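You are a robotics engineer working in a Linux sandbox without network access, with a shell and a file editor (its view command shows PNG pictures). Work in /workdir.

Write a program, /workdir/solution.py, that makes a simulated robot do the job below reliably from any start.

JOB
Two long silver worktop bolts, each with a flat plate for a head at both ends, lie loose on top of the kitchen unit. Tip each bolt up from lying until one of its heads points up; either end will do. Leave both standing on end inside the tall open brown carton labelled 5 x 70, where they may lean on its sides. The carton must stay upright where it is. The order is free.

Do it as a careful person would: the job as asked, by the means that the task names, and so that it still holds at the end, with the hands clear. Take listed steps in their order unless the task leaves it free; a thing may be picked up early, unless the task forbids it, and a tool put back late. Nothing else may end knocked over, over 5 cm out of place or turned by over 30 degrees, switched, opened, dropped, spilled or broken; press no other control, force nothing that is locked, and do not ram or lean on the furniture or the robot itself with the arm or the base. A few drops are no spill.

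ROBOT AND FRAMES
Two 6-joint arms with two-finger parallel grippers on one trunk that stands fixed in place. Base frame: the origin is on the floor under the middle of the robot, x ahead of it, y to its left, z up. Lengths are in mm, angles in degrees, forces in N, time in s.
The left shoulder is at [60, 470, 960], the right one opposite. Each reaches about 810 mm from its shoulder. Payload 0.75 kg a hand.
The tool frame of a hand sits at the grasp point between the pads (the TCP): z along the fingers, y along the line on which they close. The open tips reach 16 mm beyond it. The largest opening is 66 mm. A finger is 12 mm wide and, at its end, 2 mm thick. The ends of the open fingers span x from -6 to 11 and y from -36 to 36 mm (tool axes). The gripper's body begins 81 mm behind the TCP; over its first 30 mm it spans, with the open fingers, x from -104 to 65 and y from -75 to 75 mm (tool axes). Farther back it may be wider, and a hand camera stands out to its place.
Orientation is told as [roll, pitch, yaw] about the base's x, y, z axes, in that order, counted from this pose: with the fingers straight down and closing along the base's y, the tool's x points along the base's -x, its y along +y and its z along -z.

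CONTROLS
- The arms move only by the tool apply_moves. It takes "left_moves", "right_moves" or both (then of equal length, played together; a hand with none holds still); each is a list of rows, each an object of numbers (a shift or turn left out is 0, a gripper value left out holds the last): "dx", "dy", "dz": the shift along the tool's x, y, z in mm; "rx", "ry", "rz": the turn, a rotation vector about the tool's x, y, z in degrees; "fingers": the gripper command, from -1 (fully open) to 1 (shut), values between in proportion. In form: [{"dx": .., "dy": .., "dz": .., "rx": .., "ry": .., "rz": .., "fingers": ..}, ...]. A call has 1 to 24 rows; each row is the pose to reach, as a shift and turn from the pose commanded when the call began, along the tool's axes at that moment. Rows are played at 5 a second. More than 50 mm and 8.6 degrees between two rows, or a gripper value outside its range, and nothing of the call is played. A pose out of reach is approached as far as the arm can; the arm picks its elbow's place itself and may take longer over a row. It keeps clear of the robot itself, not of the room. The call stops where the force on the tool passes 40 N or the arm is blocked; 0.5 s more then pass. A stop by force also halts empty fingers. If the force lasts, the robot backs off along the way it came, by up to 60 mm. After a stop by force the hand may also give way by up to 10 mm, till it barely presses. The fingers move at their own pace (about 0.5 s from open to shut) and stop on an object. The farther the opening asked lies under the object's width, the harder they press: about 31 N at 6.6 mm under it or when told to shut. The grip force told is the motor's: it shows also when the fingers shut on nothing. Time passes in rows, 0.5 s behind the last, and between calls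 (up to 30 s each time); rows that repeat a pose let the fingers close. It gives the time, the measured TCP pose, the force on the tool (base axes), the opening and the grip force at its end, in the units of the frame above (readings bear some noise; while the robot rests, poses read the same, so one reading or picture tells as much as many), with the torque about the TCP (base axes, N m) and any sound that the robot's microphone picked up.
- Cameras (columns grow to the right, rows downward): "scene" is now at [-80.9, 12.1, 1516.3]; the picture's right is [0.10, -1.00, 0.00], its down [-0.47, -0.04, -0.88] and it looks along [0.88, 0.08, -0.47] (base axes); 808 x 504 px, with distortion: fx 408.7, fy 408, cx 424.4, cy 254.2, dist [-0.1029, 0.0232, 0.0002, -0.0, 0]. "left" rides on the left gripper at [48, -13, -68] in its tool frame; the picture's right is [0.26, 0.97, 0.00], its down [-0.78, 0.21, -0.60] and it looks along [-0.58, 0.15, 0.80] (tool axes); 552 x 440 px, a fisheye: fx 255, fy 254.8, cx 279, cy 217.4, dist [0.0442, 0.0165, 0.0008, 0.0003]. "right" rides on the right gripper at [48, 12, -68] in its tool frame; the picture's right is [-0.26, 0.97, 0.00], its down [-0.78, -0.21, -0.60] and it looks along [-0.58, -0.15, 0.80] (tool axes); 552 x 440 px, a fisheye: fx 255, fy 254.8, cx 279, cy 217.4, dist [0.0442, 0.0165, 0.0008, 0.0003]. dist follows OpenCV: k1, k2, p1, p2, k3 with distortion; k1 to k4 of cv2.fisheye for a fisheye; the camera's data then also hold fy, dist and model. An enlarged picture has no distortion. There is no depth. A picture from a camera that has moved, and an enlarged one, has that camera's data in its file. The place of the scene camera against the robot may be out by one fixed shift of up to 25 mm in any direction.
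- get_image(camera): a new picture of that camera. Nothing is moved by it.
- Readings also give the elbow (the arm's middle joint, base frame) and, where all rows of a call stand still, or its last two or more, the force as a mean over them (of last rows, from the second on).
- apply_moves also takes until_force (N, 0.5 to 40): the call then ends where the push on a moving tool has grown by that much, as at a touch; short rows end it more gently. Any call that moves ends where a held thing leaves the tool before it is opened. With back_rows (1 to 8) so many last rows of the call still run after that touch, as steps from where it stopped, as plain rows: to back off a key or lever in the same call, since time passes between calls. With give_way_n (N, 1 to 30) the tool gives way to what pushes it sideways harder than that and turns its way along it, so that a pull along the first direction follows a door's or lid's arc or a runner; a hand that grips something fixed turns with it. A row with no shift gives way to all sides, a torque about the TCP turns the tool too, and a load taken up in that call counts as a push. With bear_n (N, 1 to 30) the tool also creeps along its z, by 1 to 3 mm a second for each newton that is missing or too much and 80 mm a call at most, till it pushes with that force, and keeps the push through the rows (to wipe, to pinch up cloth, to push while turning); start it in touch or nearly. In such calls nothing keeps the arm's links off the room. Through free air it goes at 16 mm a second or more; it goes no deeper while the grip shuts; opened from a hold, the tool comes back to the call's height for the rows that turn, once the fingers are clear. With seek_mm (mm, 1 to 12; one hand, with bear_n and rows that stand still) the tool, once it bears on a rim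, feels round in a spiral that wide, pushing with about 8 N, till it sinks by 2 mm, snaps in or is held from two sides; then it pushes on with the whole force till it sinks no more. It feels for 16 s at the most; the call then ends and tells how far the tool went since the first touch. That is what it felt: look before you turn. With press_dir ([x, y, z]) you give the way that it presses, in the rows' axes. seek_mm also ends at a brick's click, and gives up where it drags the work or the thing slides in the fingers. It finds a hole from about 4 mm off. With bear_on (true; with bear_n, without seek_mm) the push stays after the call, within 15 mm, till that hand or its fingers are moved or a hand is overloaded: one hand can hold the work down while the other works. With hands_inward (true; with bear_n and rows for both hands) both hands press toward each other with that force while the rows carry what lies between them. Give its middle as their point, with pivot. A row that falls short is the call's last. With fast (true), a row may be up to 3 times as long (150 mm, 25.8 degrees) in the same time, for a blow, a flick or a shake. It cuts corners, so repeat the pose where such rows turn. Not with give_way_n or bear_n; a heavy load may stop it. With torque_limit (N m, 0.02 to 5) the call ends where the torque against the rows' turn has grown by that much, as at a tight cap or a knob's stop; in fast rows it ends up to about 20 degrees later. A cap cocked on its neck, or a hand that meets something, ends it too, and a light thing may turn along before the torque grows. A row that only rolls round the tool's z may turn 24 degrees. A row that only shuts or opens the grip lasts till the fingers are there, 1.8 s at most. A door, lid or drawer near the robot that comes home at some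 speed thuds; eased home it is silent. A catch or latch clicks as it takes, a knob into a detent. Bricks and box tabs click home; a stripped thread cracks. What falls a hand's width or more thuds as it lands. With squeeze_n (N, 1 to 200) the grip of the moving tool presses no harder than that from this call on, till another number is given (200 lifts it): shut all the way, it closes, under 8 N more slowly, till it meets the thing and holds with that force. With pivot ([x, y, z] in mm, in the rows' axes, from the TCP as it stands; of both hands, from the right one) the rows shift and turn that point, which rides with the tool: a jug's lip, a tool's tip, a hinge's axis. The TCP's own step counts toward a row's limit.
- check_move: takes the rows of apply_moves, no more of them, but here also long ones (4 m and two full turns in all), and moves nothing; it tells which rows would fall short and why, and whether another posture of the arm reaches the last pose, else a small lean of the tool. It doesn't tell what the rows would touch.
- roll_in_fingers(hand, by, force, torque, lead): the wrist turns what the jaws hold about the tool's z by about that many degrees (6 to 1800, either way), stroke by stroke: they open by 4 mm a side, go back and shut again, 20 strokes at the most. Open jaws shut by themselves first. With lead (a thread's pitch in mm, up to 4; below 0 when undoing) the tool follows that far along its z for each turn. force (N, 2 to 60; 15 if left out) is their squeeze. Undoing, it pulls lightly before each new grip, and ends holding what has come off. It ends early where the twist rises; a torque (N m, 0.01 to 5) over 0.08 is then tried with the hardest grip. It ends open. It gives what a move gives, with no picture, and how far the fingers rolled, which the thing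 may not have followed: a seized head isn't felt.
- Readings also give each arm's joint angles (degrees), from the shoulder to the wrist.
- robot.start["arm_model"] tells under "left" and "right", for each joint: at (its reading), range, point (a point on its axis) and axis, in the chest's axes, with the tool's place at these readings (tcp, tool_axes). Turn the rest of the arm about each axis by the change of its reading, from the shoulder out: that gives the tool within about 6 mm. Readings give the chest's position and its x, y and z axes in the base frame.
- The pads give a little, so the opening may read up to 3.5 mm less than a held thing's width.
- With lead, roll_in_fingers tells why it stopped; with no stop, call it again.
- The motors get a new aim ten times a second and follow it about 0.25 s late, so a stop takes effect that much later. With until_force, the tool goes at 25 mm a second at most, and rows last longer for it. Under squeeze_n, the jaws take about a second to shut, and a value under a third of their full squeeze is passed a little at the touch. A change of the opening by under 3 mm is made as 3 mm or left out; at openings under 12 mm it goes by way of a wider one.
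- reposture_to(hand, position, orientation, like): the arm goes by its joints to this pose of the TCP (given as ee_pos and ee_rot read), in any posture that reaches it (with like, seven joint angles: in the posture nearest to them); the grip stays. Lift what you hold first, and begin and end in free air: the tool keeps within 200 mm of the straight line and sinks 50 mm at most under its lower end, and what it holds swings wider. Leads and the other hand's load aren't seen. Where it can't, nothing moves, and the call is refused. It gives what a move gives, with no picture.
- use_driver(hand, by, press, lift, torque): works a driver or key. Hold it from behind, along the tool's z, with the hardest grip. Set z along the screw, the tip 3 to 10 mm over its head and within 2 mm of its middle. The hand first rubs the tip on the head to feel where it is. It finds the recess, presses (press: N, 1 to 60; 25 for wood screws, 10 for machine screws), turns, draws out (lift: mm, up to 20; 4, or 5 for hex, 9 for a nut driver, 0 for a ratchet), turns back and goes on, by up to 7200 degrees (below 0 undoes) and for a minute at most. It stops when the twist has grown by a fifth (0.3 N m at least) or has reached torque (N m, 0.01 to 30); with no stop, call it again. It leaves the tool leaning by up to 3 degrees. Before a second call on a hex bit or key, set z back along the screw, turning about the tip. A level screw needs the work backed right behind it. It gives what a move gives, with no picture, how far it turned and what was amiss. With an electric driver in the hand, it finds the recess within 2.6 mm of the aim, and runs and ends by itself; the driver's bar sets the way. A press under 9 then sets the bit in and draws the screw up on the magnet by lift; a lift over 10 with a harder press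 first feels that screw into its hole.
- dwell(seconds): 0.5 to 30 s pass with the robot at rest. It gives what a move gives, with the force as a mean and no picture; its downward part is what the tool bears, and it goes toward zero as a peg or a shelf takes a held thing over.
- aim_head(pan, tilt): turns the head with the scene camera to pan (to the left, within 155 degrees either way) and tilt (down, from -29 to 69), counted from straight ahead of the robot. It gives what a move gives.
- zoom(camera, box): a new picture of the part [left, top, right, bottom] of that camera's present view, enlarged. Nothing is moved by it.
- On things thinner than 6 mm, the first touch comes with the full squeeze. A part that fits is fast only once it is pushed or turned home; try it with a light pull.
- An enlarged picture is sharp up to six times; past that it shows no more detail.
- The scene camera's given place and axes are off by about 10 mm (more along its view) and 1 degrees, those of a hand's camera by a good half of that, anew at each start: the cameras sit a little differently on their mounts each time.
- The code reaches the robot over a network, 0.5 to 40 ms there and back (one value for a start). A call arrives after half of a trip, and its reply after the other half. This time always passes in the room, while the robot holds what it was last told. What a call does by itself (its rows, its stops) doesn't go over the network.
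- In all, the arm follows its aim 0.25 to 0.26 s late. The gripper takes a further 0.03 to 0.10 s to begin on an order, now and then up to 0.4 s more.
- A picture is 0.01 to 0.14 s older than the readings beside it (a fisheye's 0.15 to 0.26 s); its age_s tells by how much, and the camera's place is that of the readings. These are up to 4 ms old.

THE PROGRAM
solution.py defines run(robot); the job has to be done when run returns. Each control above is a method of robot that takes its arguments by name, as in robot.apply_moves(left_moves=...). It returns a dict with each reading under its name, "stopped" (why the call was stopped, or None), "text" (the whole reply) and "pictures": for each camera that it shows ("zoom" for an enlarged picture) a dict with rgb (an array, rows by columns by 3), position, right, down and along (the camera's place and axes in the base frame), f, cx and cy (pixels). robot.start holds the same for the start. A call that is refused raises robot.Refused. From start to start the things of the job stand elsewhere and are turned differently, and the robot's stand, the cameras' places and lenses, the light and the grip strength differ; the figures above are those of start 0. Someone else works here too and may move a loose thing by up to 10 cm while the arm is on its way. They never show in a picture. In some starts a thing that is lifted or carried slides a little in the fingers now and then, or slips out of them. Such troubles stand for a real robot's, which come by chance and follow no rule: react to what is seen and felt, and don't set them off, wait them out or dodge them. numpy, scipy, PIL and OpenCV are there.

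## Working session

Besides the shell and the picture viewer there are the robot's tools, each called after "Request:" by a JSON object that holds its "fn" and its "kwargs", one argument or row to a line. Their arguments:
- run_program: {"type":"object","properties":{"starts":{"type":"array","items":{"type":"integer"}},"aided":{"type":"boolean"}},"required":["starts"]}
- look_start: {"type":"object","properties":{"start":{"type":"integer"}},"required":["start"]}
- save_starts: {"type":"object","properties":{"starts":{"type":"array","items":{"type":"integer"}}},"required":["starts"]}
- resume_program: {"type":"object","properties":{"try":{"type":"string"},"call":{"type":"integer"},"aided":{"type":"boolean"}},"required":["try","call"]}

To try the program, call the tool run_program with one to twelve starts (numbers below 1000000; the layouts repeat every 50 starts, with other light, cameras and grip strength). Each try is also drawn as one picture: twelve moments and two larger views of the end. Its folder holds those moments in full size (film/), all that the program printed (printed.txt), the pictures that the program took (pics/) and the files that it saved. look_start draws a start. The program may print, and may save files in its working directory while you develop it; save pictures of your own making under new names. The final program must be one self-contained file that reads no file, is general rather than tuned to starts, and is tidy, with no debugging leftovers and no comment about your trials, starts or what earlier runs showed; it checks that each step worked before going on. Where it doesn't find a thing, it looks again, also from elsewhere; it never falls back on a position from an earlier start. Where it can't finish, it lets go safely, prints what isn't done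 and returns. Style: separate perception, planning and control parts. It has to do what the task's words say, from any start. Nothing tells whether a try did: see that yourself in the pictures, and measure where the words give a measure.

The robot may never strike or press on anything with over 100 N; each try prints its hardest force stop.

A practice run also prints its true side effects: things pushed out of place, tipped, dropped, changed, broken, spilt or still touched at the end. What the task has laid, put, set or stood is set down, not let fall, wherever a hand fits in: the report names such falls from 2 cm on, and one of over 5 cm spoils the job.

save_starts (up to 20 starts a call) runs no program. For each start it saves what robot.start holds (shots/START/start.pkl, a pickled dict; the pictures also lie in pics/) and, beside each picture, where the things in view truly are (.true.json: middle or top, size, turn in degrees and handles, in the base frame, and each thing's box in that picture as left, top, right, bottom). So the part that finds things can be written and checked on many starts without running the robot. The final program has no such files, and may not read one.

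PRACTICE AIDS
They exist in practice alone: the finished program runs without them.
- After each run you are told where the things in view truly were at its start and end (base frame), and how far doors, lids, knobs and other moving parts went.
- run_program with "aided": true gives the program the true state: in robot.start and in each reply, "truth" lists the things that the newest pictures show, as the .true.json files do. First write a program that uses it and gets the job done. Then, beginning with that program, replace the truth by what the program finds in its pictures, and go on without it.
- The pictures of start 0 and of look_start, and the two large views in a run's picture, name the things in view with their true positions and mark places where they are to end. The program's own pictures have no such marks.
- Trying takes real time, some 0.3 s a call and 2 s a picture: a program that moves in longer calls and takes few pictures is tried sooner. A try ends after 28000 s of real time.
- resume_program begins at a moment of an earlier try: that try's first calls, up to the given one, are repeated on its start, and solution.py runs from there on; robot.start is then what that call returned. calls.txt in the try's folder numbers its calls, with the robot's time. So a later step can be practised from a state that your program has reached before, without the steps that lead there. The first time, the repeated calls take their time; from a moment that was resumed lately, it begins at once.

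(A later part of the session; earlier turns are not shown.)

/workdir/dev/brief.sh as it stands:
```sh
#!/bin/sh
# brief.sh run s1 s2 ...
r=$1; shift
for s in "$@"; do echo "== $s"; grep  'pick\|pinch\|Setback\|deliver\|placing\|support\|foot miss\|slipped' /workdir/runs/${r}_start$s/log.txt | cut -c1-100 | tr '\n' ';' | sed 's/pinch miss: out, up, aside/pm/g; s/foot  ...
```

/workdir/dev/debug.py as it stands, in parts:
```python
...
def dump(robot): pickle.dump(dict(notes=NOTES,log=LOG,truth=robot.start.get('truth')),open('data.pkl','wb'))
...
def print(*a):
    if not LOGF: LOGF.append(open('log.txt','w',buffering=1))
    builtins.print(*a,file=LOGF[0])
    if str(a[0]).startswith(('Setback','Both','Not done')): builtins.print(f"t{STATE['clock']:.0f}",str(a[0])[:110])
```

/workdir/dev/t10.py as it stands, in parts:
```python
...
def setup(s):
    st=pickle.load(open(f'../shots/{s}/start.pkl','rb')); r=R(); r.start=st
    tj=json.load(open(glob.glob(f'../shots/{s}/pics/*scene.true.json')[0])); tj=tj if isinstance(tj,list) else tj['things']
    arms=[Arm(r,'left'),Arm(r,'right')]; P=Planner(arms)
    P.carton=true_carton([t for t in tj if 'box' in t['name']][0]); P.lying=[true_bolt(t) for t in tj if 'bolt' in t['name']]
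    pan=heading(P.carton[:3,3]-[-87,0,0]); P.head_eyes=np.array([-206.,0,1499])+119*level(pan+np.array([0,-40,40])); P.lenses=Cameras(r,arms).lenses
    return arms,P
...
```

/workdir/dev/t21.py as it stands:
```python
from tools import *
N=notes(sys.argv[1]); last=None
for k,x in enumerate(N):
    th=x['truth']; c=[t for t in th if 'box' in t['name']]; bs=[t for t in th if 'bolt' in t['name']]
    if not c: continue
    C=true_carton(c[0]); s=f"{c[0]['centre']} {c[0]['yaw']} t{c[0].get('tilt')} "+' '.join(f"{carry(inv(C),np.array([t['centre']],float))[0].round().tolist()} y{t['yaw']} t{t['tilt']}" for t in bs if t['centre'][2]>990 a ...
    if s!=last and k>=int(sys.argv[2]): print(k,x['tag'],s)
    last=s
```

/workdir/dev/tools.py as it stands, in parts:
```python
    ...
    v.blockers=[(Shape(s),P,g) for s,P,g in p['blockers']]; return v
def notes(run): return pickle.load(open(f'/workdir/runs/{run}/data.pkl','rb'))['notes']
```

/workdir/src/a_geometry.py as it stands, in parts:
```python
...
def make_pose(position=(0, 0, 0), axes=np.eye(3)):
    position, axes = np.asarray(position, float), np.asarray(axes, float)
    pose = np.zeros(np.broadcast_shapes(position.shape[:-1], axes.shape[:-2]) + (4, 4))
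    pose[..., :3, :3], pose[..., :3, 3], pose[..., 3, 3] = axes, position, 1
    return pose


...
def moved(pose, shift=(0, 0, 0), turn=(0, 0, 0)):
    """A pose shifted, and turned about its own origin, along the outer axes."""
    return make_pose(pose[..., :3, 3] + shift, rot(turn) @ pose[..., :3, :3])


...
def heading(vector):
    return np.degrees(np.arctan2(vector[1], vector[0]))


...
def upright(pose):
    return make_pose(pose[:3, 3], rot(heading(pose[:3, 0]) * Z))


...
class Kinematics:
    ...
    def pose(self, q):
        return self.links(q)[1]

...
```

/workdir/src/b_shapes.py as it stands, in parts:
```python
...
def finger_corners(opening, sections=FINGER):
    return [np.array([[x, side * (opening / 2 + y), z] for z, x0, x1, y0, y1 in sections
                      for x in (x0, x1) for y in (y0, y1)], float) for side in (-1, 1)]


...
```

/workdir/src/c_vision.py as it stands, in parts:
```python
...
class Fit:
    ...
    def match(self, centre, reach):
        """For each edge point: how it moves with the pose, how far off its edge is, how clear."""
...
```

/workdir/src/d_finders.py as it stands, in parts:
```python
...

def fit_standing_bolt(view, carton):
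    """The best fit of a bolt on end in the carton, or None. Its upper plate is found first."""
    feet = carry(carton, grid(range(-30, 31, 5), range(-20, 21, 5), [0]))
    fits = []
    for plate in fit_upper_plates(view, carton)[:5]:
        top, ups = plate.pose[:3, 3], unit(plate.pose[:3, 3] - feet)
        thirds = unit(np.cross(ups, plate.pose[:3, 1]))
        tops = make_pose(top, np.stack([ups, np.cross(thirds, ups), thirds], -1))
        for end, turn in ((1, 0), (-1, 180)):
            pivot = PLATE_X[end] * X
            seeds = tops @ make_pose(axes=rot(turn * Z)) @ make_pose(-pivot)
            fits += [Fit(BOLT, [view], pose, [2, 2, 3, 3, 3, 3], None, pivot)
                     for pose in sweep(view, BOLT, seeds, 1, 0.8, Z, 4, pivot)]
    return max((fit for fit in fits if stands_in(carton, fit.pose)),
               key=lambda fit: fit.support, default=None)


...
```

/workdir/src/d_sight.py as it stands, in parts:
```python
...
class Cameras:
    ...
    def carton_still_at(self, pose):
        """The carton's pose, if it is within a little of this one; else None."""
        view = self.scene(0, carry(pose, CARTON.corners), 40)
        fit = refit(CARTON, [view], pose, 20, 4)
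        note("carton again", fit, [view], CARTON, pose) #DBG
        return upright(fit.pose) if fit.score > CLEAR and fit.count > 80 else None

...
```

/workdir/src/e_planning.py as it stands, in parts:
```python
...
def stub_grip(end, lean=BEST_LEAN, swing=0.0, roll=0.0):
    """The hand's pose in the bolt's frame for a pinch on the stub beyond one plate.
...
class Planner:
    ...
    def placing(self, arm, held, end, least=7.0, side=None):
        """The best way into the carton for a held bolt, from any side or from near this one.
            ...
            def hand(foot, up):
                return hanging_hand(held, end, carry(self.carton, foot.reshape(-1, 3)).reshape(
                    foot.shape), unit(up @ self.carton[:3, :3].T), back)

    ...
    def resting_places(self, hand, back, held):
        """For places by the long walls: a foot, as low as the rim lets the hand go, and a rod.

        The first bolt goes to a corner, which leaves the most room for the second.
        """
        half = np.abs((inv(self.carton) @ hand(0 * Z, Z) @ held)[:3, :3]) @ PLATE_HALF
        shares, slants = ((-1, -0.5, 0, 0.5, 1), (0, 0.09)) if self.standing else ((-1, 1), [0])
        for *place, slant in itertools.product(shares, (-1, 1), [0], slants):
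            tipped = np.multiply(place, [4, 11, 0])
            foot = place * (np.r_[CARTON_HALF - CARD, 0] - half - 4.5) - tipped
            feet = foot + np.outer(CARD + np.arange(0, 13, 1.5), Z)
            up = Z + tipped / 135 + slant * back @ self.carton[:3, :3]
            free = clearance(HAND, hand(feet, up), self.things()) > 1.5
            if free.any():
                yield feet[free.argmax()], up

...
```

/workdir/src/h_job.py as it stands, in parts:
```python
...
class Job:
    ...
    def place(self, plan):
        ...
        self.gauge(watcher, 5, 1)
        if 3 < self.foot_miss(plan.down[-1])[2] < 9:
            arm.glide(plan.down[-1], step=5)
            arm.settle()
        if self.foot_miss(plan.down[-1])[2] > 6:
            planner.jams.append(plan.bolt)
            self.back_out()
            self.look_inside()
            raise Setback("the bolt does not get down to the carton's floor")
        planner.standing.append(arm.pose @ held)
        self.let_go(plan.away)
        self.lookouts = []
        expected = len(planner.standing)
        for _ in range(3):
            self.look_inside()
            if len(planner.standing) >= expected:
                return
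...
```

View /workdir/dbg/m.png

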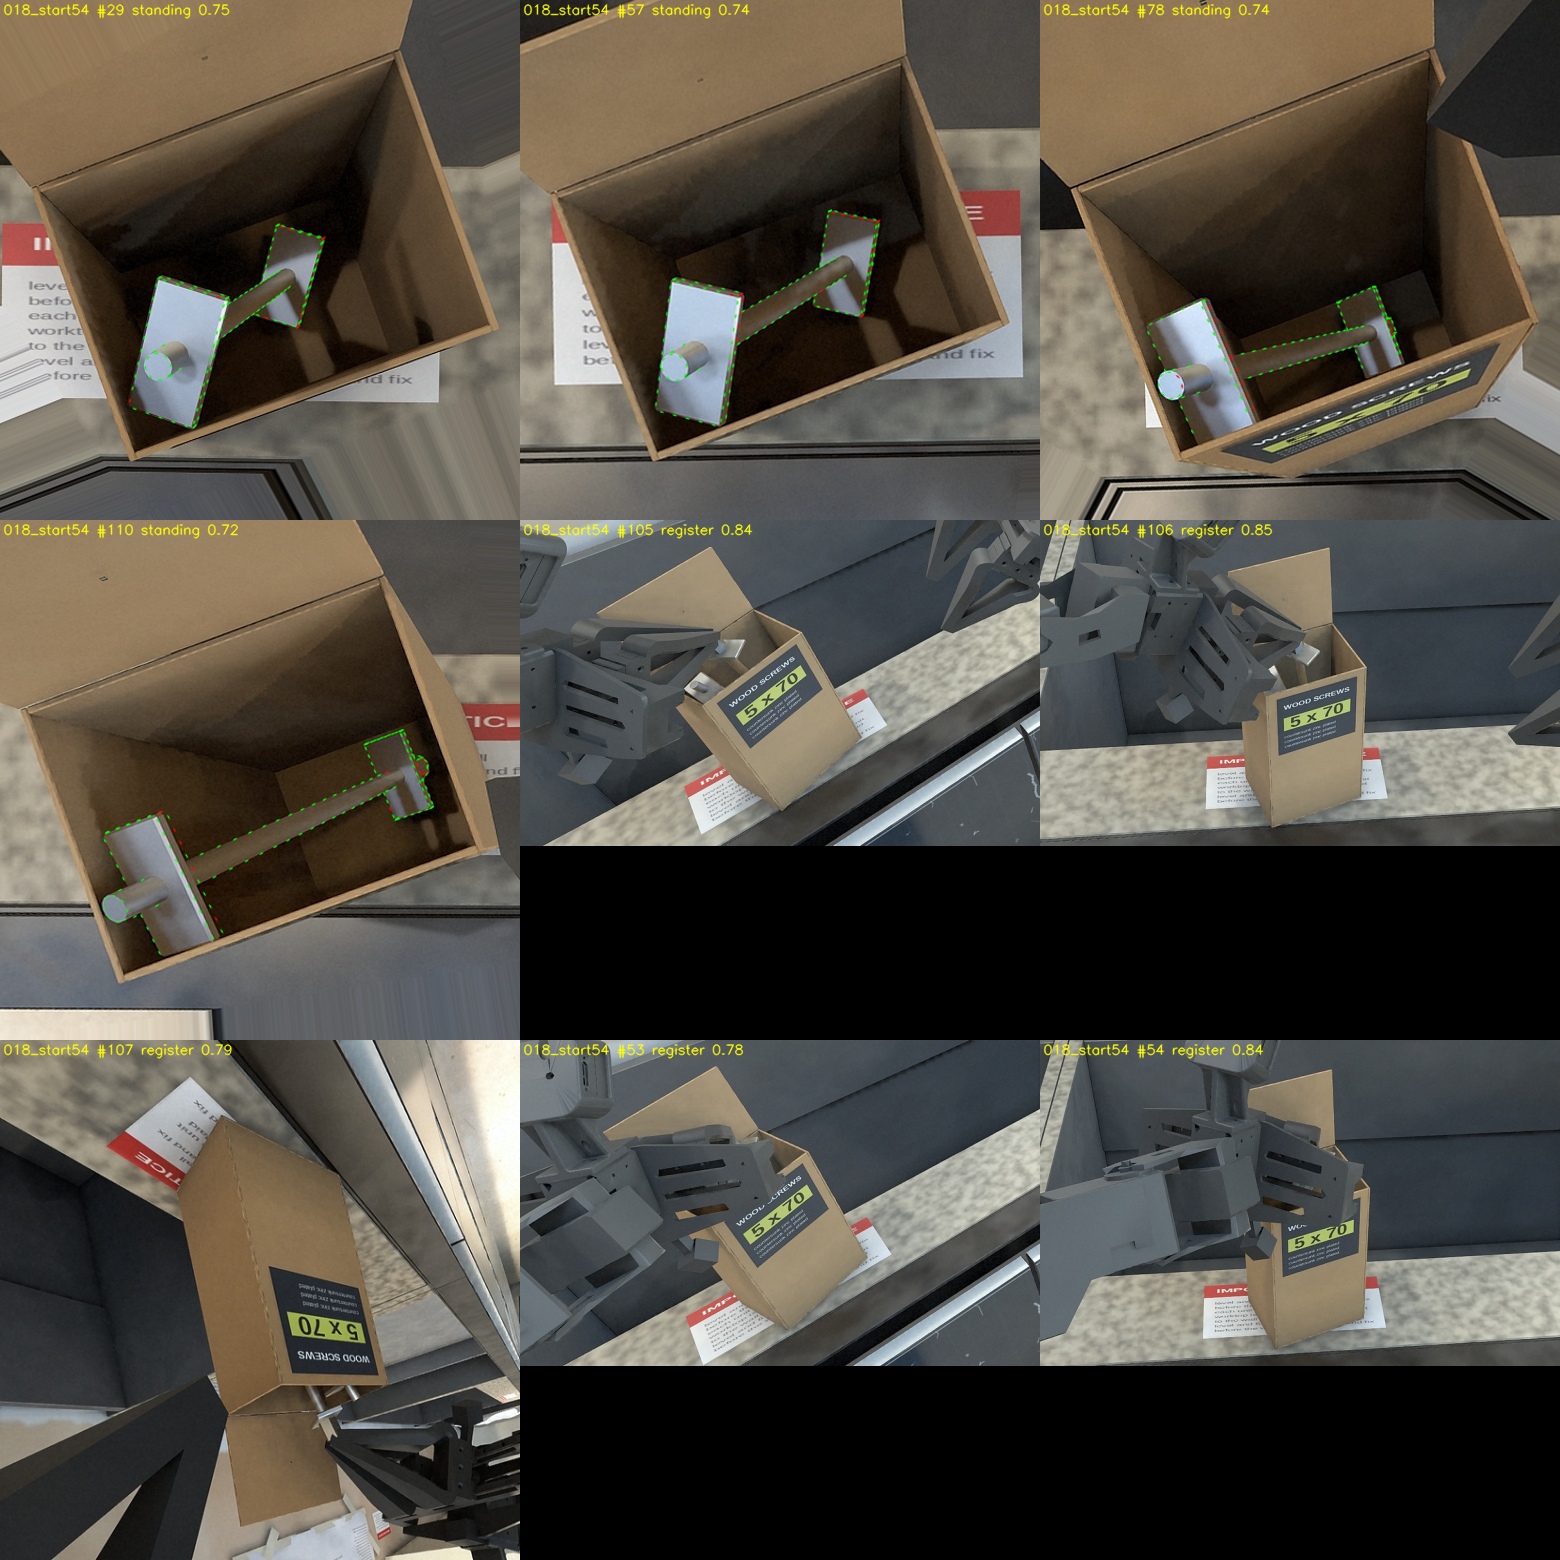

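```bash
cd /workdir/dev && ./brief.sh 018 55 && python t21.py 018_start55 0 | cut -c1-200 | tail -22
cat > t31.py <<'E'
"""collect: planned resting place of first bolt vs. where it came to rest; and second's outcome"""
from tools import *
import re,os
out=[]
for d in sorted(glob.glob('/workdir/runs/01[3-8]_start*')):
    if not os.path.exists(d+'/data.pkl') or not os.path.exists(d+'/log.txt'): continue
    N=notes(os.path.basename(d)); L=open(d+'/log.txt').read().splitlines()
    carton=None; first=None; laststereo=None; pl=[]; 
    for l in L:
        if l.startswith('placing'): pl.append(l)
        m=re.match(r'#(\d+) ',l)
        if m:
            x=N[int(m.group(1))]
            if x['tag'] in('carton','carton again') and x['pose'] is not None and x['score']>.62: carton=upright(x['pose'])
            if x['tag']=='stereo' and x['score']>.45 and first is None: laststereo=inv(carton)@x['pose']
            if x['tag']=='standing' and first is None and pl and x['pose'] is not None:
                first=inv(carton)@x['pose']; plan=pl[-1]; n1=len(pl)
    if first is None: continue
    s=np.sign(first[2,0]); foot=first[:3,3]-75*s*first[:3,0]; top=first[:3,3]+60*s*first[:3,0]
    jam=sum('does not get down' in l for l in L)
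    f=lambda l: re.sub(r'\s+',' ',l[l.index('side'):])
    print(os.path.basename(d),'cy',round(heading(carton[:3,0])),f(plan),'plate',round(heading(laststereo[:3,1])%180),'=> foot',foot[:2].round(),'top',top[:2].round(),'plate',round(heading(first[:3,1])%180),'nut','up' if s>0 else 'dn','| jams',jam,f(pl[n1]) if len(pl)>n1 else '')
    out.append((os.path.basename(d),carton,first))
pickle.dump(out,open('firsts.pkl','wb'))
E
python t31.py
```

```text
== 55

pick right -1 -0.11 [0. 0. 0.];pm [0.2 -1.1 1.3];deliver right -0.35 -1.42;placing -0.06 sight 0.8 side 220.0 foot [[-19.8 2.9 3.]] up [-4. -11. 134.5]; fm [-7.1 -3.4 -8.4]; fm [1.2 -0.4 -0.6]; fm [0.5 -2.5 -2.]; fm [1.7 -2.5 0.7]; fm [1.7 -2.5 0.7]; support 54 foot 2.3;
pick left -1 -1.35 [0. 0. 0.];pm [1.9 -1.1 1.];deliver left -1.22 -2.19;placing -1.29 sight 0.87 side 100.0 foot [[14.1 2.6 3.]] up [4. -11. 134.5]; fm [-1.9 -1.5 -4.2]; fm [1. 0.7 -8.]; fm [5.6 -2.9 20.8]; fm [5.6 -2.9 20.8]; support 67 foot 1.1;Setback: the bolt does not get down to the carton's floor.;deliver left -1.1 -1.99;placing -1.3 sight 0.8 side 120.0 foot [[-6.8 -0.3 1.5]] up [-2. -11. 134.5]; fm [7.2 -1.6 0.3]; fm [1.1 1.3 0.6]; fm [2.3 2.5 -0.8]; fm [3.9 3.8 5.6]; fm [1.5 0.8 5.4]; support 56 foot 7.9; support by silver 332;
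15 in hand [438.0, -136.0, 1047.0] -127.0 t0 [4.0, -2.0, 233.0] y-160.0 t88
16 register [438.0, -136.0, 1047.0] -127.0 t0 [5.0, -2.0, 233.0] y-160.0 t88
20 in hand [438.0, -136.0, 1047.0] -127.0 t0 [-0.0, 1.0, 242.0] y-152.0 t90
21 register [438.0, -136.0, 1047.0] -127.0 t0 [0.0, 0.0, 241.0] y-149.0 t89
25 register [438.0, -136.0, 1047.0] -127.0 t0 [1.0, 2.0, 173.0] y-129.0 t89
29 register [438.0, -136.0, 1047.0] -127.0 t0 [-19.0, 2.0, 78.0] y-68.0 t88
33 peek [438.0, -137.0, 1047.0] -127.0 t0 [10.0, -4.0, 72.0] y29.0 t109
43 in hand [438.0, -137.0, 1047.0] -127.0 t0 [10.0, -4.0, 72.0] y29.0 t109 [-89.0, -87.0, 241.0] y-71.0 t107
44 register [438.0, -137.0, 1047.0] -127.0 t0 [10.0, -4.0, 72.0] y29.0 t109 [-89.0, -87.0, 242.0] y-71.0 t107
48 in hand [438.0, -137.0, 1047.0] -127.0 t0 [10.0, -4.0, 72.0] y29.0 t109 [-27.0, -26.0, 234.0] y-79.0 t107
49 register [438.0, -137.0, 1047.0] -127.0 t0 [10.0, -4.0, 72.0] y29.0 t109 [-28.0, -27.0, 235.0] y-79.0 t107
53 register [438.0, -137.0, 1047.0] -127.0 t0 [10.0, -4.0, 72.0] y29.0 t109 [-17.0, -10.0, 164.0] y-79.0 t106
57 register [427.0, -141.0, 1047.0] -128.0 t0 [9.0, -3.0, 72.0] y30.0 t109 [-6.0, 5.0, 100.0] y14.0 t89
61 peek [428.0, -140.0, 1047.0] -127.0 t0 [11.0, -6.0, 73.0] y32.0 t108
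64 in hand [428.0, -140.0, 1047.0] -127.0 t0 [11.0, -6.0, 73.0] y32.0 t108 [-84.0, -79.0, 247.0] y-74.0 t113
65 register [428.0, -140.0, 1047.0] -127.0 t0 [11.0, -6.0, 73.0] y32.0 t108 [-84.0, -79.0, 248.0] y-74.0 t113
69 in hand [428.0, -140.0, 1047.0] -127.0 t0 [11.0, -6.0, 73.0] y32.0 t108 [-21.0, -28.0, 239.0] y-53.0 t109
74 in hand [428.0, -140.0, 1047.0] -127.0 t0 [11.0, -6.0, 73.0] y32.0 t108 [-20.0, -32.0, 239.0] y-57.0 t107
75 register [428.0, -140.0, 1047.0] -127.0 t0 [11.0, -6.0, 73.0] y32.0 t108 [-20.0, -32.0, 239.0] y-56.0 t107
79 register [428.0, -140.0, 1047.0] -127.0 t0 [11.0, -6.0, 73.0] y32.0 t108 [-15.0, -13.0, 172.0] y-58.0 t107
83 register [427.0, -141.0, 1047.0] -127.0 t0 [12.0, -7.0, 74.0] y32.0 t106 [-17.0, -3.0, 82.0] y-16.0 t96
87 peek [427.0, -140.0, 1047.0] -127.0 t0 [14.0, -6.0, 74.0] y32.0 t106 [-23.0, -19.0, 80.0] y-51.0 t95
013_start10 cy 43 side 250.0 foot [[16.5 3.5 1.5]] up [ 4. -11. 134.5] plate 117 => foot [19. -2.] top [ 25. -11.] plate 116 nut up | jams 0 
013_start12 cy 34 side 230.0 foot [[18.7 3.2 1.5]] up [ 4. -11. 134.5] plate 106 => foot [22. -3.] top [ 28. -13.] plate 103 nut up | jams 0 side 250.0 foot [[-15.2 3.4 3. ]] up [ -4. -11. 134.5]
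013_start13 cy -63 side 150.0 foot [[-15.6 3.5 6. ]] up [ -4. -11. 134.5] plate 123 => foot [-13.  -6.] top [-24. -14.] plate 123 nut up | jams 0 side 260.0 foot [[14.9 3.2 3. ]] up [ 4. -11. 134.5]
013_start14 cy 115 side 290.0 foot [[-21.6 2.1 3. ]] up [ -4. -11. 134.5] plate 88 => foot [ 6. -7.] top [-28. -13.] plate 89 nut dn | jams 0 side 110.0 foot [[21.3 2.2 1.5]] up [ 4. -11. 134.5]
013_start7 cy 86 side 270.0 foot [[-20.8 2.5 3. ]] up [ -4. -11. 134.5] plate 97 => foot [-22.   1.] top [-25. -13.] plate 95 nut dn | jams 0 side 90.0 foot [[20.8 2.4 4.5]] up [ 4. -11. 134.5]
013_start8 cy -91 side 140.0 foot [[13.8 2.2 1.5]] up [ 4. -11. 134.5] plate 140 => foot [13.  4.] top [ 23. -13.] plate 139 nut up | jams 0 
013_start9 cy -112 side 240.0 foot [[20.2 2.7 6. ]] up [ 4. -11. 134.5] plate 80 => foot [22. 17.] top [ 28. -13.] plate 77 nut up | jams 0 side 150.0 foot [[-14.3 -3.3 1.5]] up [ -4. -11. 134.5]
014_start10 cy 43 side 260.0 foot [[-14.9 3.3 3. ]] up [ -4. -11. 134.5] plate 128 => foot [-9. 14.] top [-23. -11.] plate 128 nut up | jams 0 side 240.0 foot [[18.1 3.4 3. ]] up [ 4. -11. 134.5]
014_start11 cy 146 side 150.0 foot [[20.3 2.7 3. ]] up [ 4. -11. 134.5] plate 99 => foot [20.  6.] top [ 29. -12.] plate 95 nut dn | jams 1 side 150.0 foot [[20.9 2.4 4.5]] up [ 4. -11. 134.5]
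014_start17 cy 179 side 180.0 foot [[22.3 1.7 3. ]] up [ 4. -11. 134.5] plate 89 => foot [17.  5.] top [ 29. -13.] plate 89 nut dn | jams 0 side 100.0 foot [[-14. -2.4 1.5]] up [ -4. -11. 134.5]
014_start22 cy -3 side 260.0 foot [[-14.4 -3.5 1.5]] up [ -4. -11. 134.5] plate 172 => foot [-20.  -7.] top [-23. -18.] plate 171 nut up | jams 0 side 250.0 foot [[13.7 -1.4 3. ]] up [ 4. -11. 134.5]
014_start27 cy -154 side 210.0 foot [[21.3 2.3 6. ]] up [ 4. -11. 134.5] plate 94 => foot [19.  5.] top [ 31. -14.] plate 90 nut up | jams 0 side 120.0 foot [[-14.8 -4.4 1.5]] up [ -4. -11. 134.5]
014_start8 cy -91 side 100.0 foot [[-19.7 2.9 3. ]] up [ -4. -11. 134.5] plate 102 => foot [-21.   7.] top [-30. -13.] plate 92 nut up | jams 0 side 260.0 foot [[20. 2.8 6. ]] up [ 4. -11. 134.5]
015_start15 cy -60 side 250.0 foot [[13.9 2.4 3. ]] up [ 4. -11. 134.5] plate 40 => foot [17.  9.] top [ 22. -11.] plate 49 nut dn | jams 0 side 140.0 foot [[-18. 3.4 4.5]] up [ -4. -11. 134.5]
015_start16 cy -91 side 100.0 foot [[-19.6 2.9 4.5]] up [ -4. -11. 134.5] plate 103 => foot [-1. 14.] top [-29. -14.] plate 95 nut up | jams 0 side 260.0 foot [[20.2 2.7 4.5]] up [ 4. -11. 134.5]
015_start18 cy 159 side 120.0 foot [[-15.1 3.3 4.5]] up [ -4. -11. 134.5] plate 54 => foot [-14.  -4.] top [-24. -12.] plate 57 nut up | jams 0 side 150.0 foot [[20.7 2.5 3. ]] up [ 4. -11. 134.5]
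015_start19 cy -39 side 250.0 foot [[13.5 -0.6 4.5]] up [ 4. -11. 134.5] plate 21 => foot [18.  4.] top [ 23. -15.] plate 24 nut up | jams 0 side 140.0 foot [[-21.7 2. 6. ]] up [ -4. -11. 134.5]
015_start20 cy -104 side 250.0 foot [[21.1 2.3 3. ]] up [ 4. -11. 134.5] plate 84 => foot [23.  8.] top [ 29. -11.] plate 82 nut dn | jams 0 side 100.0 foot [[-17. 3.5 3. ]] up [ -4. -11. 134.5]
015_start21 cy -153 side 210.0 foot [[21.4 2.2 3. ]] up [ 4. -11. 134.5] plate 94 => foot [ 26. -20.] top [ 30. -15.] plate 91 nut dn | jams 0 side 110.0 foot [[-14.6 -3.8 1.5]] up [ -4. -11. 134.5]
015_start23 cy -122 side 100.0 foot [[-14.5 3. 6. ]] up [ -4. -11. 134.5] plate 132 => foot [-14.   6.] top [-20. -12.] plate 131 nut up | jams 0 side 220.0 foot [[18.2 3.3 4.5]] up [ 4. -11. 134.5]
015_start24 cy 30 side 250.0 foot [[-14.7 3.1 4.5]] up [ -4. -11. 134.5] plate 130 => foot [-16.   7.] top [-23. -12.] plate 130 nut up | jams 0 side 240.0 foot [[16.4 -3.5 1.5]] up [ -6.5 5. 134.7]
015_start25 cy -24 side 240.0 foot [[14.5 -3.8 3. ]] up [ 4. -11. 134.5] plate 173 => foot [17. -9.] top [ 16. -18.] plate 170 nut up | jams 0 side 150.0 foot [[-21.2 2.3 6. ]] up [ -4. -11. 134.5]
015_start61 cy 144 side 150.0 foot [[20.7 2.5 6. ]] up [ 4. -11. 134.5] plate 96 => foot [17.  8.] top [ 31. -14.] plate 91 nut up | jams 0 side 130.0 foot [[-10.7 2.2 7.5]] up [ 9.7 -13.8 133.9]
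017_start26 cy 175 side 90.0 foot [[-14.7 -4.2 6. ]] up [ -4. -11. 134.5] plate 5 => foot [-26.  -2.] top [-21. -21.] plate 0 nut up | jams 0 side 110.0 foot [[13.5 0. 1.5]] up [ 4. -11. 134.5]
017_start28 cy -83 side 240.0 foot [[-14.8 3.2 3. ]] up [ -4. -11. 134.5] plate 51 => foot [-11.   4.] top [-23. -11.] plate 50 nut up | jams 0 side 110.0 foot [[22.3 1.8 1.5]] up [ 4. -11. 134.5]
017_start68 cy 157 side 100.0 foot [[-13.6 1.5 7.5]] up [ -4. -11. 134.5] plate 34 => foot [-12.  -2.] top [-22. -14.] plate 34 nut up | jams 0 side 100.0 foot [[13.5 1.3 3. ]] up [ 4. -11. 134.5]
017_start74 cy 30 side 230.0 foot [[-17.8 3.4 4.5]] up [ -4. -11. 134.5] plate 110 => foot [-20.   8.] top [-26. -12.] plate 110 nut up | jams 0 side 240.0 foot [[16.1 -3.5 3. ]] up [ -6.5 4.9 134.8]
018_start29 cy 97 side 100.0 foot [[21.5 2.1 1.5]] up [ 4. -11. 134.5] plate 94 => foot [26.  8.] top [ 20. -12.] plate 95 nut dn | jams 0 
018_start50 cy 133 side 110.0 foot [[-17.7 3.4 3. ]] up [ -4. -11. 134.5] plate 69 => foot [-18.   1.] top [-26. -11.] plate 70 nut dn | jams 0 side 120.0 foot [[9.7 3. 6. ]] up [ 2. -11. 134.5]
018_start51 cy -74 side 240.0 foot [[14.1 2.6 1.5]] up [ 4. -11. 134.5] plate 43 => foot [8. 6.] top [ 23. -13.] plate 44 nut up | jams 0 side 100.0 foot [[-21.3 2.3 3. ]] up [ -4. -11. 134.5]
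018_start52 cy -65 side 210.0 foot [[-14.9 -4.5 3. ]] up [ -4. -11. 134.5] plate 3 => foot [-15.  -7.] top [-23. -21.] plate 1 nut dn | jams 0 side 280.0 foot [[18.4 3.3 3. ]] up [ 4. -11. 134.5]
018_start53 cy 159 side 80.0 foot [[-14.1 -2.8 3. ]] up [ -4. -11. 134.5] plate 11 => foot [-14.   7.] top [-14. -19.] plate 1 nut dn | jams 0 side 140.0 foot [[18. 3.4 3. ]] up [ 4. -11. 134.5]
018_start54 cy -69 side 250.0 foot [[14.7 3.1 3. ]] up [ 4. -11. 134.5] plate 49 => foot [26. 10.] top [-23. -11.] plate 54 nut dn | jams 3 side 150.0 foot [[14.7 -3.1 1.5]] up [ -5.5 3.4 134.8]
018_start55 cy -128 side 220.0 foot [[-19.8 2.9 3. ]] up [ -4. -11. 134.5] plate 79 => foot [-17.   7.] top [ 30. -13.] plate 89 nut dn | jams 1 side 100.0 foot [[14.1 2.6 3. ]] up [ 4. -11. 134.5]
018_start56 cy 116 side 100.0 foot [[-18.5 3.3 1.5]] up [ -4. -11. 134.5] plate 74 => foot [-19.  14.] top [-26. -11.] plate 74 nut dn | jams 0 side 100.0 foot [[-0. 3.1 1.5]] up [ 0. -11. 134.6]
018_start57 cy 88 side 270.0 foot [[-22. 1.9 4.5]] up [ -4. -11. 134.5] plate 92 => foot [-27.  -1.] top [-30. -13.] plate 91 nut dn | jams 0 side 90.0 foot [[21.6 2.1 4.5]] up [ 4. -11. 134.5]
018_start58 cy -91 side 100.0 foot [[-19.6 2.9 3. ]] up [ -4. -11. 134.5] plate 102 => foot [-20.   5.] top [-28. -13.] plate 103 nut up | jams 0 side 250.0 foot [[17.9 3.4 1.5]] up [ 4. -11. 134.5]
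018_start59 cy -112 side 240.0 foot [[20.3 2.7 3. ]] up [ 4. -11. 134.5] plate 81 => foot [20.  9.] top [ 30. -13.] plate 84 nut up | jams 0 side 100.0 foot [[-15.9 3.5 1.5]] up [ -4. -11. 134.5]
018_start78 cy -82 side 240.0 foot [[15.1 3.3 4.5]] up [ 4. -11. 134.5] plate 52 => foot [18.  7.] top [ 24. -12.] plate 52 nut up | jams 0 side 110.0 foot [[-21.7 2.1 1.5]] up [ -4. -11. 134.5]
```

```bash
cd /workdir/dev && cat t10.py; python -c "import mujoco" ; python -c "import pybullet"; which gcc cc g++
```

```text
from tools import *
class R: pass
import os; ALL=os.environ.get('ALL')
def setup(s):
    st=pickle.load(open(f'../shots/{s}/start.pkl','rb')); r=R(); r.start=st
    tj=json.load(open(glob.glob(f'../shots/{s}/pics/*scene.true.json')[0])); tj=tj if isinstance(tj,list) else tj['things']
    arms=[Arm(r,'left'),Arm(r,'right')]; P=Planner(arms)
    P.carton=true_carton([t for t in tj if 'box' in t['name']][0]); P.lying=[true_bolt(t) for t in tj if 'bolt' in t['name']]
    pan=heading(P.carton[:3,3]-[-87,0,0]); P.head_eyes=np.array([-206.,0,1499])+119*level(pan+np.array([0,-40,40])); P.lenses=Cameras(r,arms).lenses
    return arms,P
def goto(P,A,pose,held=None):
    q=A.joints_for(pose); a0=A.aim; st=P.route(A,q,held); A.aim=q; A.reading=pose
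    d=st[0]-(.8*a0+.2*q); return '~' if np.abs(d).max()>1 else ''
def put(A,pose): A.aim=A.joints_for(pose); A.reading=pose
def lean_in(P,b,end):
    L=inv(P.carton)@b; foot=L[:3,3]-75*end*L[:3,0]; foot[2]=1.5; up=end*L[:3,0]; half=np.abs(L[:3,:3])@PLATE_HALF
    top=np.r_[np.sign(up[:2])*(CARTON_HALF-CARD-half[:2]),135]; new=unit(top-foot); R=rot(np.degrees(np.cross(up,new)))
    return P.carton@make_pose(foot+75*new,R@L[:3,:3])
def sim(arms,P):
    out=[]
    while P.lying:
        t0=time.time(); k=P.next_pick([]); t1=time.time()
        if k is None: out.append('NO PICK'); break
        A=k.arm; end=k.end; o=f'{A.side[0]}{end:+d} {k.worth:.2f} ({t1-t0:.1f}s)'
        try:
            o+=str(goto(P,A,way_in(k.bolt,end,k.grip)[0])); put(A,way_up(k.bolt,end,k.grip)[-1]); P.lying=[b for b in P.lying if b is not k.bolt]
            lean=np.degrees(np.arcsin(abs(k.grip[0,2]))); held=inv(stub_grip(end,5*round(lean/5)))
            pl=P.placing(A,held,end); ow=P.worth_by_other(A,end); o+=f' lean{lean:.0f} own {pl.worth:.2f} oth {ow:.2f}'
            if pl.worth<ow:
                t0=time.time(); h=P.handover(A,held,end); o+=f' HAND {h.worth:.2f} {(h.bolt[:3,3]-[P.carton[0,3],0,945]).round().tolist()} roll{np.degrees(np.arccos(h.bolt[2,2])):.0f} ({time.time()-t0:.1f}s)'
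                o+=str(goto(P,A,h.bolt@inv(held),held)); B=P.other(A); o+=str(goto(P,B,way_in(h.bolt,-end,h.grip)[0])); put(B,h.bolt@h.grip)
                put(A,way_off(h.bolt,end,inv(held))); o+=str(goto(P,A,A.model.pose(A.home)))
                A,held,end=B,inv(h.grip),-end; pl=P.placing(A,held,end)
            if pl.worth==-np.inf: out.append(o+' NO PLACE'); break
            L=inv(P.carton)@pl.bolt; foot=L[:3,3]-75*end*L[:3,0]
            o+=f' foot{foot.round().astype(int).tolist()} slant{angle_between(end*(pl.above@held)[:3,0],Z):.0f} room{P.room_to_walls(pl.inside@held).min():.0f}/{P.room_to_standing(np.linspace(np.vstack([[pl.above],pl.inside,pl.down[:-1]])@held,np.vstack([pl.inside,pl.down])@held,7)).min():.0f}'
            o+=str(goto(P,A,pl.beside,held))+f' side{pl.side:.0f} sight{pl.sight:.2f}'
            if pl.sight<.4 or ALL:
                B=P.other(A); t0=time.time(); w,pose=P.watch_post(B,P.lenses[B],held,pl); o+=f' WATCH {w:.2f} {(pose[:3,3]-P.carton[:3,3]).round()} ({time.time()-t0:.1f}s)'
                if w>-np.inf: o+=str(goto(P,B,pose)); goto(P,B,B.model.pose(B.home))
            put(A,pl.away); P.standing.append(lean_in(P,pl.bolt,end)); o+=str(goto(P,A,A.model.pose(A.home)))
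        except Setback as e: out.append(o+' '+str(e)); break
        out.append(o)
    return out
if __name__=='__main__':
    for s in map(int,sys.argv[1:]):
        arms,P=setup(s); print(s,P.carton[:2,3].round(),round(heading(P.carton[:3,0]))); 
        for o in sim(arms,P): print('    ',o,flush=True)Traceback (most recent call last):
  File "<string>", line 1, in <module>
    import pybullet
ModuleNotFoundError: No module named 'pybullet'
which: no gcc in (/usr/local/sbin:/usr/local/bin:/usr/sbin:/usr/bin:/sbin:/bin)
which: no cc in (/usr/local/sbin:/usr/local/bin:/usr/sbin:/usr/bin:/sbin:/bin)
which: no g++ in (/usr/local/sbin:/usr/local/bin:/usr/sbin:/usr/bin:/sbin:/bin)
```

```bash
cd /workdir && python -c "import mujoco; print(mujoco.__version__)"; sed -n 68,84p runs/018_start54/calls.txt | cut -c1-200; ls runs/018_start54/pics | head -100 | tr '\n' ' '; ls runs/018_start54/pics | wc -l; cat dev/force_lay.py; cat solution.py | head -60
```

```text
3.10.0
68 84.1 s zoom
69 90.2 s apply_moves
70 91.8 s aim_head
71 91.8 s zoom
72 93.8 s aim_head
73 93.8 s zoom
74 95.4 s aim_head
75 95.4 s zoom
76 99.0 s apply_moves
77 100.6 s apply_moves
78 102.5 s apply_moves
79 108.1 s apply_moves
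80 110.2 s apply_moves
81 110.3 s get_image
82 111.5 s zoom
83 119.8 s apply_moves
84 122.8 s apply_moves
000_left.json 000_left.png 000_right.json 000_right.png 000_scene.json 000_scene.png 002_scene.json 002_scene.png 004_scene.json 004_scene.png 005_zoom.json 005_zoom.png 007_zoom.json 007_zoom.png 010_zoom.json 010_zoom.png 012_zoom.json 012_zoom.png 014_zoom.json 014_zoom.png 017_zoom.json 017_zoom.png 020_right.json 020_right.png 021_zoom.json 021_zoom.png 023_zoom.json 023_zoom.png 026_right.json 026_right.png 027_zoom.json 027_zoom.png 032_right.json 032_right.png 033_zoom.json 033_zoom.png 036_right.json 036_right.png 037_zoom.json 037_zoom.png 041_right.json 041_right.png 042_zoom.json 042_zoom.png 046_right.json 046_right.png 047_zoom.json 047_zoom.png 049_scene.json 049_scene.png 050_zoom.json 050_zoom.png 052_scene.json 052_scene.png 053_zoom.json 053_zoom.png 055_zoom.json 055_zoom.png 063_right.json 063_right.png 064_zoom.json 064_zoom.png 066_zoom.json 066_zoom.png 069_zoom.json 069_zoom.png 071_zoom.json 071_zoom.png 075_zoom.json 075_zoom.png 077_zoom.json 077_zoom.png 080_zoom.json 080_zoom.png 084_zoom.json 084_zoom.png 086_zoom.json 086_zoom.png 089_zoom.json 089_zoom.png 097_right.json 097_right.png 098_zoom.json 098_zoom.png 103_zoom.json 103_zoom.png 105_zoom.json 105_zoom.png 108_left.json 108_left.png 109_zoom.json 109_zoom.png 111_zoom.json 111_zoom.png 113_left.json 113_left.png 114_zoom.json 114_zoom.png 118_left.json 118_left.png 428

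FORCED=set()
_deliver=Job.deliver
def forced_deliver(self):
    if self.hold.passed not in FORCED:
        FORCED.add(self.hold.passed); print("Setback: DEBUG forcing a lay-down, passed", self.hold.passed)
        self.hold=self.hold._replace(troubles=MOST_TROUBLES)
    _deliver(self)
Job.deliver=forced_deliver
import numpy as np
from scipy.spatial.transform import Rotation
def run(robot):
    r=robot.start
    def show(r,t=''): print(t,r['right_ee_pos'],r['right_ft_force'],r['right_wrist_torque'],r['right_joint angles'],r['stopped'] and r['stopped'][:40])
    show(r)
    R=Rotation.from_euler('xyz',r['right_ee_rot'],degrees=True).as_matrix()@np.diag([-1.,1,-1])
    d=R.T@np.array([6,7,0.]); r=robot.apply_moves(right_moves=[dict(dx=d[0],dy=d[1],dz=d[2])]*3); show(r)
    d=R.T@np.array([0,0,-2.])
    for k in range(18):
        r=robot.apply_moves(right_moves=[dict(dx=d[0],dy=d[1],dz=d[2])]*3); show(r,k)
        if r['stopped']: break
    robot.get_image(camera='right'); robot.zoom(camera='scene',box=[480,220,740,400])
```

```bash
cd /workdir
cat > solution.py <<'E'
import numpy as np
from scipy.spatial.transform import Rotation
np.set_printoptions(precision=1,suppress=True)
def run(robot):
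    r=robot.start
    def show(r,t=''):
        g=robot.get_image(camera='right')
        print(t,r['right_ee_pos'],r['right_ee_rot'],r['right_ft_force'],r['right_grip_width'],[(x['name'][:8],x['centre'],x.get('tilt'),x['yaw']) for x in g['truth'] if ('bolt' in x['name'] or 'box' in x['name']) and x['centre'][2]>990])
    show(r,'start')
    f=1-2*22/66
    r=robot.apply_moves(right_moves=[dict(fingers=f)]*4); show(r,'open')
    r=robot.dwell(seconds=1.0); show(r,'dwell')
    R=Rotation.from_euler('xyz',r['right_ee_rot'],degrees=True).as_matrix()@np.diag([-1.,1,-1])
    for k in range(5):
        d=R.T@np.array([0,0,6.]); r=robot.apply_moves(right_moves=[dict(dx=d[0],dy=d[1],dz=d[2])]*2); show(r,'up')
E
```

```text
(no output)
```

Request:
{"fn": "resume_program", "kwargs": {
  "try": "018_start54",
  "call": 76,
  "aided": true
}}

```text
start 54: the program ran to its end; ended at 107 s after 15 calls; force stops 0; side effects: none; picture: runs/020_start54/film.png
truly, at the start (base frame, mm): worktop bolt middle [404.0, -184.0, 953.0], turned 104.0 degrees; open box of five by seventy screws middle [434.0, -32.0, 1047.0], turned -69.0 degrees; worktop bolt middle [386.0, 159.0, 954.0], turned 90.0 degrees; brass screw middle [420.0, -331.0, 949.0], turned -90.0 degrees; hob unit top drawer middle [517.0, 642.0, 817.0], slid to 0.0 (shut 0.0, open 400.0)
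truly, at the end (base frame, mm): worktop bolt middle [435.0, -54.0, 1021.0], turned 29.0 degrees; open box of five by seventy screws middle [434.0, -32.0, 1047.0], turned -69.0 degrees; worktop bolt middle [386.0, 159.0, 954.0], turned 90.0 degrees; brass screw middle [420.0, -331.0, 949.0], turned -90.0 degrees; hob unit top drawer middle [517.0, 642.0, 817.0], slid to 0.0 (shut 0.0, open 400.0)
truly, parts that move: hob unit top drawer slides from 0 (shut) to 400 (open) mm: 0 at the start, 0 to 0 on the way, 0 at the end; east base cupboard right door turns from 0 (shut) to 100 (open) degrees: 0 at the start, 0 to 0 on the way, 0 at the end
start [430.4, -62.6, 1098.6] [-16.3, -67.7, 86.5] [5.9, 2.9, 2.0] 4.8 [('worktop ', [440.0, -53.0, 1022.0], 94, 37.0), ('open box', [434.0, -32.0, 1048.0], 0, -69.0)]
open [430.3, -62.7, 1098.4] [-16.6, -67.6, 86.8] [2.5, 0.6, -1.1] 21.8 [('worktop ', [439.0, -53.0, 1021.0], 95, 33.0), ('open box', [434.0, -32.0, 1047.0], 0, -69.0)]
dwell [430.2, -62.7, 1098.5] [-16.6, -67.6, 86.8] [0.9, 1.3, -1.2] 21.8 [('worktop ', [438.0, -53.0, 1021.0], 95, 32.0), ('open box', [434.0, -32.0, 1047.0], 0, -69.0)]
up [430.1, -63.0, 1098.6] [-15.3, -67.1, 85.6] [-4.0, -1.7, -8.4] 21.8 [('worktop ', [438.0, -53.0, 1021.0], 95, 32.0), ('open box', [434.0, -32.0, 1047.0], 0, -69.0)]
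up [430.3, -62.5, 1101.5] [-14.7, -66.9, 85.1] [-3.8, -0.3, -7.2] 21.8 [('worktop ', [435.0, -54.0, 1021.0], 97, 29.0), ('open box', [434.0, -32.0, 1047.0], 0, -69.0)]
up [431.3, -62.0, 1106.6] [-14.4, -66.8, 84.8] [-2.3, 0.9, -6.5] 21.8 [('worktop ', [435.0, -54.0, 1021.0], 97, 29.0), ('open box', [434.0, -32.0, 1047.0], 0, -69.0)]
up [431.7, -62.5, 1109.1] [-13.7, -66.6, 84.2] [0.7, 3.2, -8.7] 21.8 [('worktop ', [435.0, -54.0, 1021.0], 97, 29.0), ('open box', [434.0, -32.0, 1047.0], 0, -69.0)]
up [432.3, -62.4, 1115.5] [-13.8, -66.6, 84.2] [-0.4, 1.5, -8.1] 21.8 [('worktop ', [435.0, -54.0, 1021.0], 97, 29.0), ('open box', [434.0, -32.0, 1047.0], 0, -69.0)]
```

```bash
cd /workdir/dev && cat > toy.py <<'E'
"""own toy physics model: carton + two bolts + soft hand; world frame = planner frame (mm -> m)"""
from tools import *
import mujoco, t10
def quat(P): q=Rotation.from_matrix(P[:3,:3]).as_quat(); return np.r_[q[3],q[:3]]
def S(v): return ' '.join(f'{x:.6f}' for x in np.ravel(v))
def build(mu,mc):
    walls=''.join(f'<geom type="box" pos="{S(s.mean(0)/1e3)}" size="{S(np.ptp(s,axis=0)/2e3)}" mass="{mc/6}"/>' for s in CARTON.solids[:5])
    bolt=lambda n: f'<body name="{n}"><freejoint/><geom type="cylinder" fromto="-.075 0 0 .075 0 0" size=".003" density="7800"/>'+''.join(f'<geom type="box" pos="{x/1e3} 0 0" size="{S(PLATE_HALF/1e3)}" density="7800"/>' for x in PLATE_X.values())+'</body>'
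    f=finger_corners(0,FINGER[:3])
    return f'''<mujoco><option timestep="0.001" cone="elliptic" impratio="3" integrator="implicitfast"/><default><geom friction="{mu} .003 .0001" solref=".004 1" condim="4"/></default>
<asset><mesh name="flap" vertex="{S(FLAP.corners/1e3)}"/><mesh name="f0" vertex="{S(f[0]/1e3)}"/><mesh name="f1" vertex="{S(f[1]/1e3)}"/></asset>
<worldbody><geom type="plane" size="2 2 .1" pos="0 0 .945"/>
<body name="c"><freejoint/>{walls}<geom type="mesh" mesh="flap" mass="{mc/6}"/></body>{bolt("b0")}{bolt("b1")}
<body name="h" gravcomp="1"><joint type="free" /><inertial pos="0 0 0" mass="2" diaginertia=".01 .01 .01"/>
<body gravcomp="1"><joint name="j0" type="slide" axis="0 -1 0" damping="40"/><geom type="mesh" mesh="f0" mass=".05"/></body>
<body gravcomp="1"><joint name="j1" type="slide" axis="0 1 0" damping="40"/><geom type="mesh" mesh="f1" mass=".05"/></body></body></worldbody>
<equality><weld body1="h" body2="b0" active="false" solref=".004 1"/><weld body1="h" body2="b1" active="false" solref=".004 1"/></equality>
<actuator><position joint="j0" kp="800"/><position joint="j1" kp="800"/></actuator></mujoco>'''
class Toy:
    def __init__(s,carton,rng):
        s.rng=rng; s.m=mujoco.MjModel.from_xml_string(build(rng.uniform(.4,1.0),rng.uniform(.02,.05))); s.d=mujoco.MjData(s.m)
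        s.put(0,carton); s.put(1,make_pose([-500,0,953])); s.put(2,make_pose([-500,300,953])); s.aim=make_pose([0,0,1500]); s.put(3,s.aim); s.open(22,True); s.k=rng.uniform(1100,2500); s.peak=0
    def put(s,i,P): s.d.qpos[7*i:7*i+7]=np.r_[P[:3,3]/1e3,quat(P)]; s.d.qvel[6*i:6*i+6]=0
    def get(s,i): q=s.d.qpos[7*i:7*i+7]; return make_pose(q[:3]*1e3,Rotation.from_quat(np.r_[q[4:],q[3]]).as_matrix())
    def open(s,w,now=False):
        s.d.ctrl[:]=w/2e3
        if now: s.d.qpos[28:30]=w/2e3
    def take(s,b,hand,held):
        s.aim=hand; s.put(3,hand); s.put(1+b,hand@held); s.open(6.6,True)
        s.m.eq_data[b,:3]=0; s.m.eq_data[b,3:10]=np.r_[held[:3,3]/1e3,quat(held)]; s.m.eq_data[b,10]=.05; s.d.eq_active[b]=1
    def go(s,pose,T):
        n=max(1,int(T/.01)); d=s.d; p0,p1=s.aim[:3,3]/1e3,pose[:3,3]/1e3; q0=quat(s.aim); v=np.zeros(3); mujoco.mju_subQuat(v,quat(pose),q0); e=np.zeros(3)
        for k in range(n):
            a=(k+1)/n; q=q0.copy(); mujoco.mju_quatIntegrate(q,v,a); p=p0+a*(p1-p0)
            for _ in range(2):
                mujoco.mju_subQuat(e,q,d.qpos[24:28]); f=s.k*(p-d.qpos[21:24]); s.peak=max(s.peak,np.linalg.norm(f))
                d.qfrc_applied[18:21]=f-110*d.qvel[18:21]; d.qfrc_applied[21:24]=15*e-.7*d.qvel[21:24]; mujoco.mj_step(s.m,d,5)
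        s.aim=pose
    def glide(s,*poses,step=15):
        for P in poses: s.go(P,.2*(int(max(np.divide(gap(P,s.aim),(step,step/3))))+1))
        s.go(s.aim,.4)
    def jit(s,P,a=1.5,b=.8): return moved(P,s.rng.normal(0,a,3),s.rng.normal(0,b,3))
    def state(s,b):
        L=inv(s.get(0))@s.get(1+b); sg=np.sign(L[2,0]); return L[:3,3]-75*sg*L[:3,0],L[:3,3]+60*sg*L[:3,0]
def place(T,b,plan,held,end,short=False):
    rng=T.rng; bias=np.r_[rng.normal(0,2,2),rng.normal(0,1.5)]; tw=rng.normal(0,.7,3)
    N=lambda P,a=1.0: T.jit(moved(P,bias,tw),a,.4)
    down=[N(P) for P in plan.down]
    if short: T.take(b,moved(down[-1],12*Z),held)
    else: T.take(b,N(plan.above),held); T.glide(*[N(P) for P in plan.inside],step=7); T.glide(*down[:-1],step=8)
    T.glide(down[-1],step=8)
    high=(T.get(3)[2,3]-down[-1][2,3]); foot=T.state(b)[0]
    T.go(T.jit(T.get(3),.5,.3),.4); T.d.eq_active[b]=0; T.open(22); T.go(T.aim,1.2)
    away=np.reshape(plan.away,(-1,4,4))
    T.go(moved(T.aim,rng.normal(0,1.2,3)*[1,1,.3],rng.normal(0,1,3)),.2)
    T.glide(*[N(P,2) for P in away]); T.go(T.aim,1.0)
    return high,foot
def cases(layouts):
    for s in layouts:
        arms,P=t10.setup(s); P.lying=[]
        yield s,arms,P
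E
cat > t32.py <<'E'
"""first-bolt release statistics in the toy"""
from toy import *
import os
TIP=float(os.environ.get('TIP',4)); UP=int(os.environ.get('UP',0)); GAP=float(os.environ.get('GAP',4.5)); TY=float(os.environ.get('TY',11))
import inspect,textwrap
src=open('/workdir/src/e_planning.py').read().replace('[4, 11, 0]',f'[{TIP},{TY},0]').replace('half - 4.5',f'half - {GAP}')
exec(src,vars(t10))
rng=np.random.default_rng(1); res=[]; t0=time.time()
for s,arms,P in cases(range(30)):
    for arm in arms:
        for end in (1,-1):
            held=inv(stub_grip(end)); pl=P.placing(arm,held,end)
            if pl.worth<-1.6: continue
            if UP: pl=pl._replace(away=np.array([moved(pl.down[-1],16*Z),pl.away]))
            for k in range(4):
                T=Toy(P.carton,rng); hi,f0=place(T,0,pl,held,end,True); foot,top=T.state(0)
                L=inv(P.carton)@pl.bolt; sx=np.sign(L[0,3]); res.append([sx*f0[0],sx*foot[0],sx*top[0],foot[1],top[1],gap(T.get(0),P.carton)[0]])
r=np.array(res); print(f'TIP {TIP} TY {TY} GAP {GAP} UP {UP}: n',len(r),'across',(r[:,2]<0).mean().round(3),'foot<5',(r[:,1]<5).mean().round(3),'foot x',r[:,1].mean().round(1),r[:,1].std().round(1),'carton moved',r[:,5].mean().round(1),r[:,5].max().round(1),round(time.time()-t0))
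E
(OMP_NUM_THREADS=1 TIP=4 UP=0 timeout 560 python t32.py & OMP_NUM_THREADS=1 TIP=4 UP=1 timeout 560 python t32.py; wait)
```

```text
TIP 4.0 TY 11.0 GAP 4.5 UP 0: n 424 across 0.007 foot<5 0.002 foot x 17.8 4.4 carton moved 0.1 4.4 104
TIP 4.0 TY 11.0 GAP 4.5 UP 1: n 424 across 0.005 foot<5 0.0 foot x 17.7 4.6 carton moved 0.1 4.6 109
```

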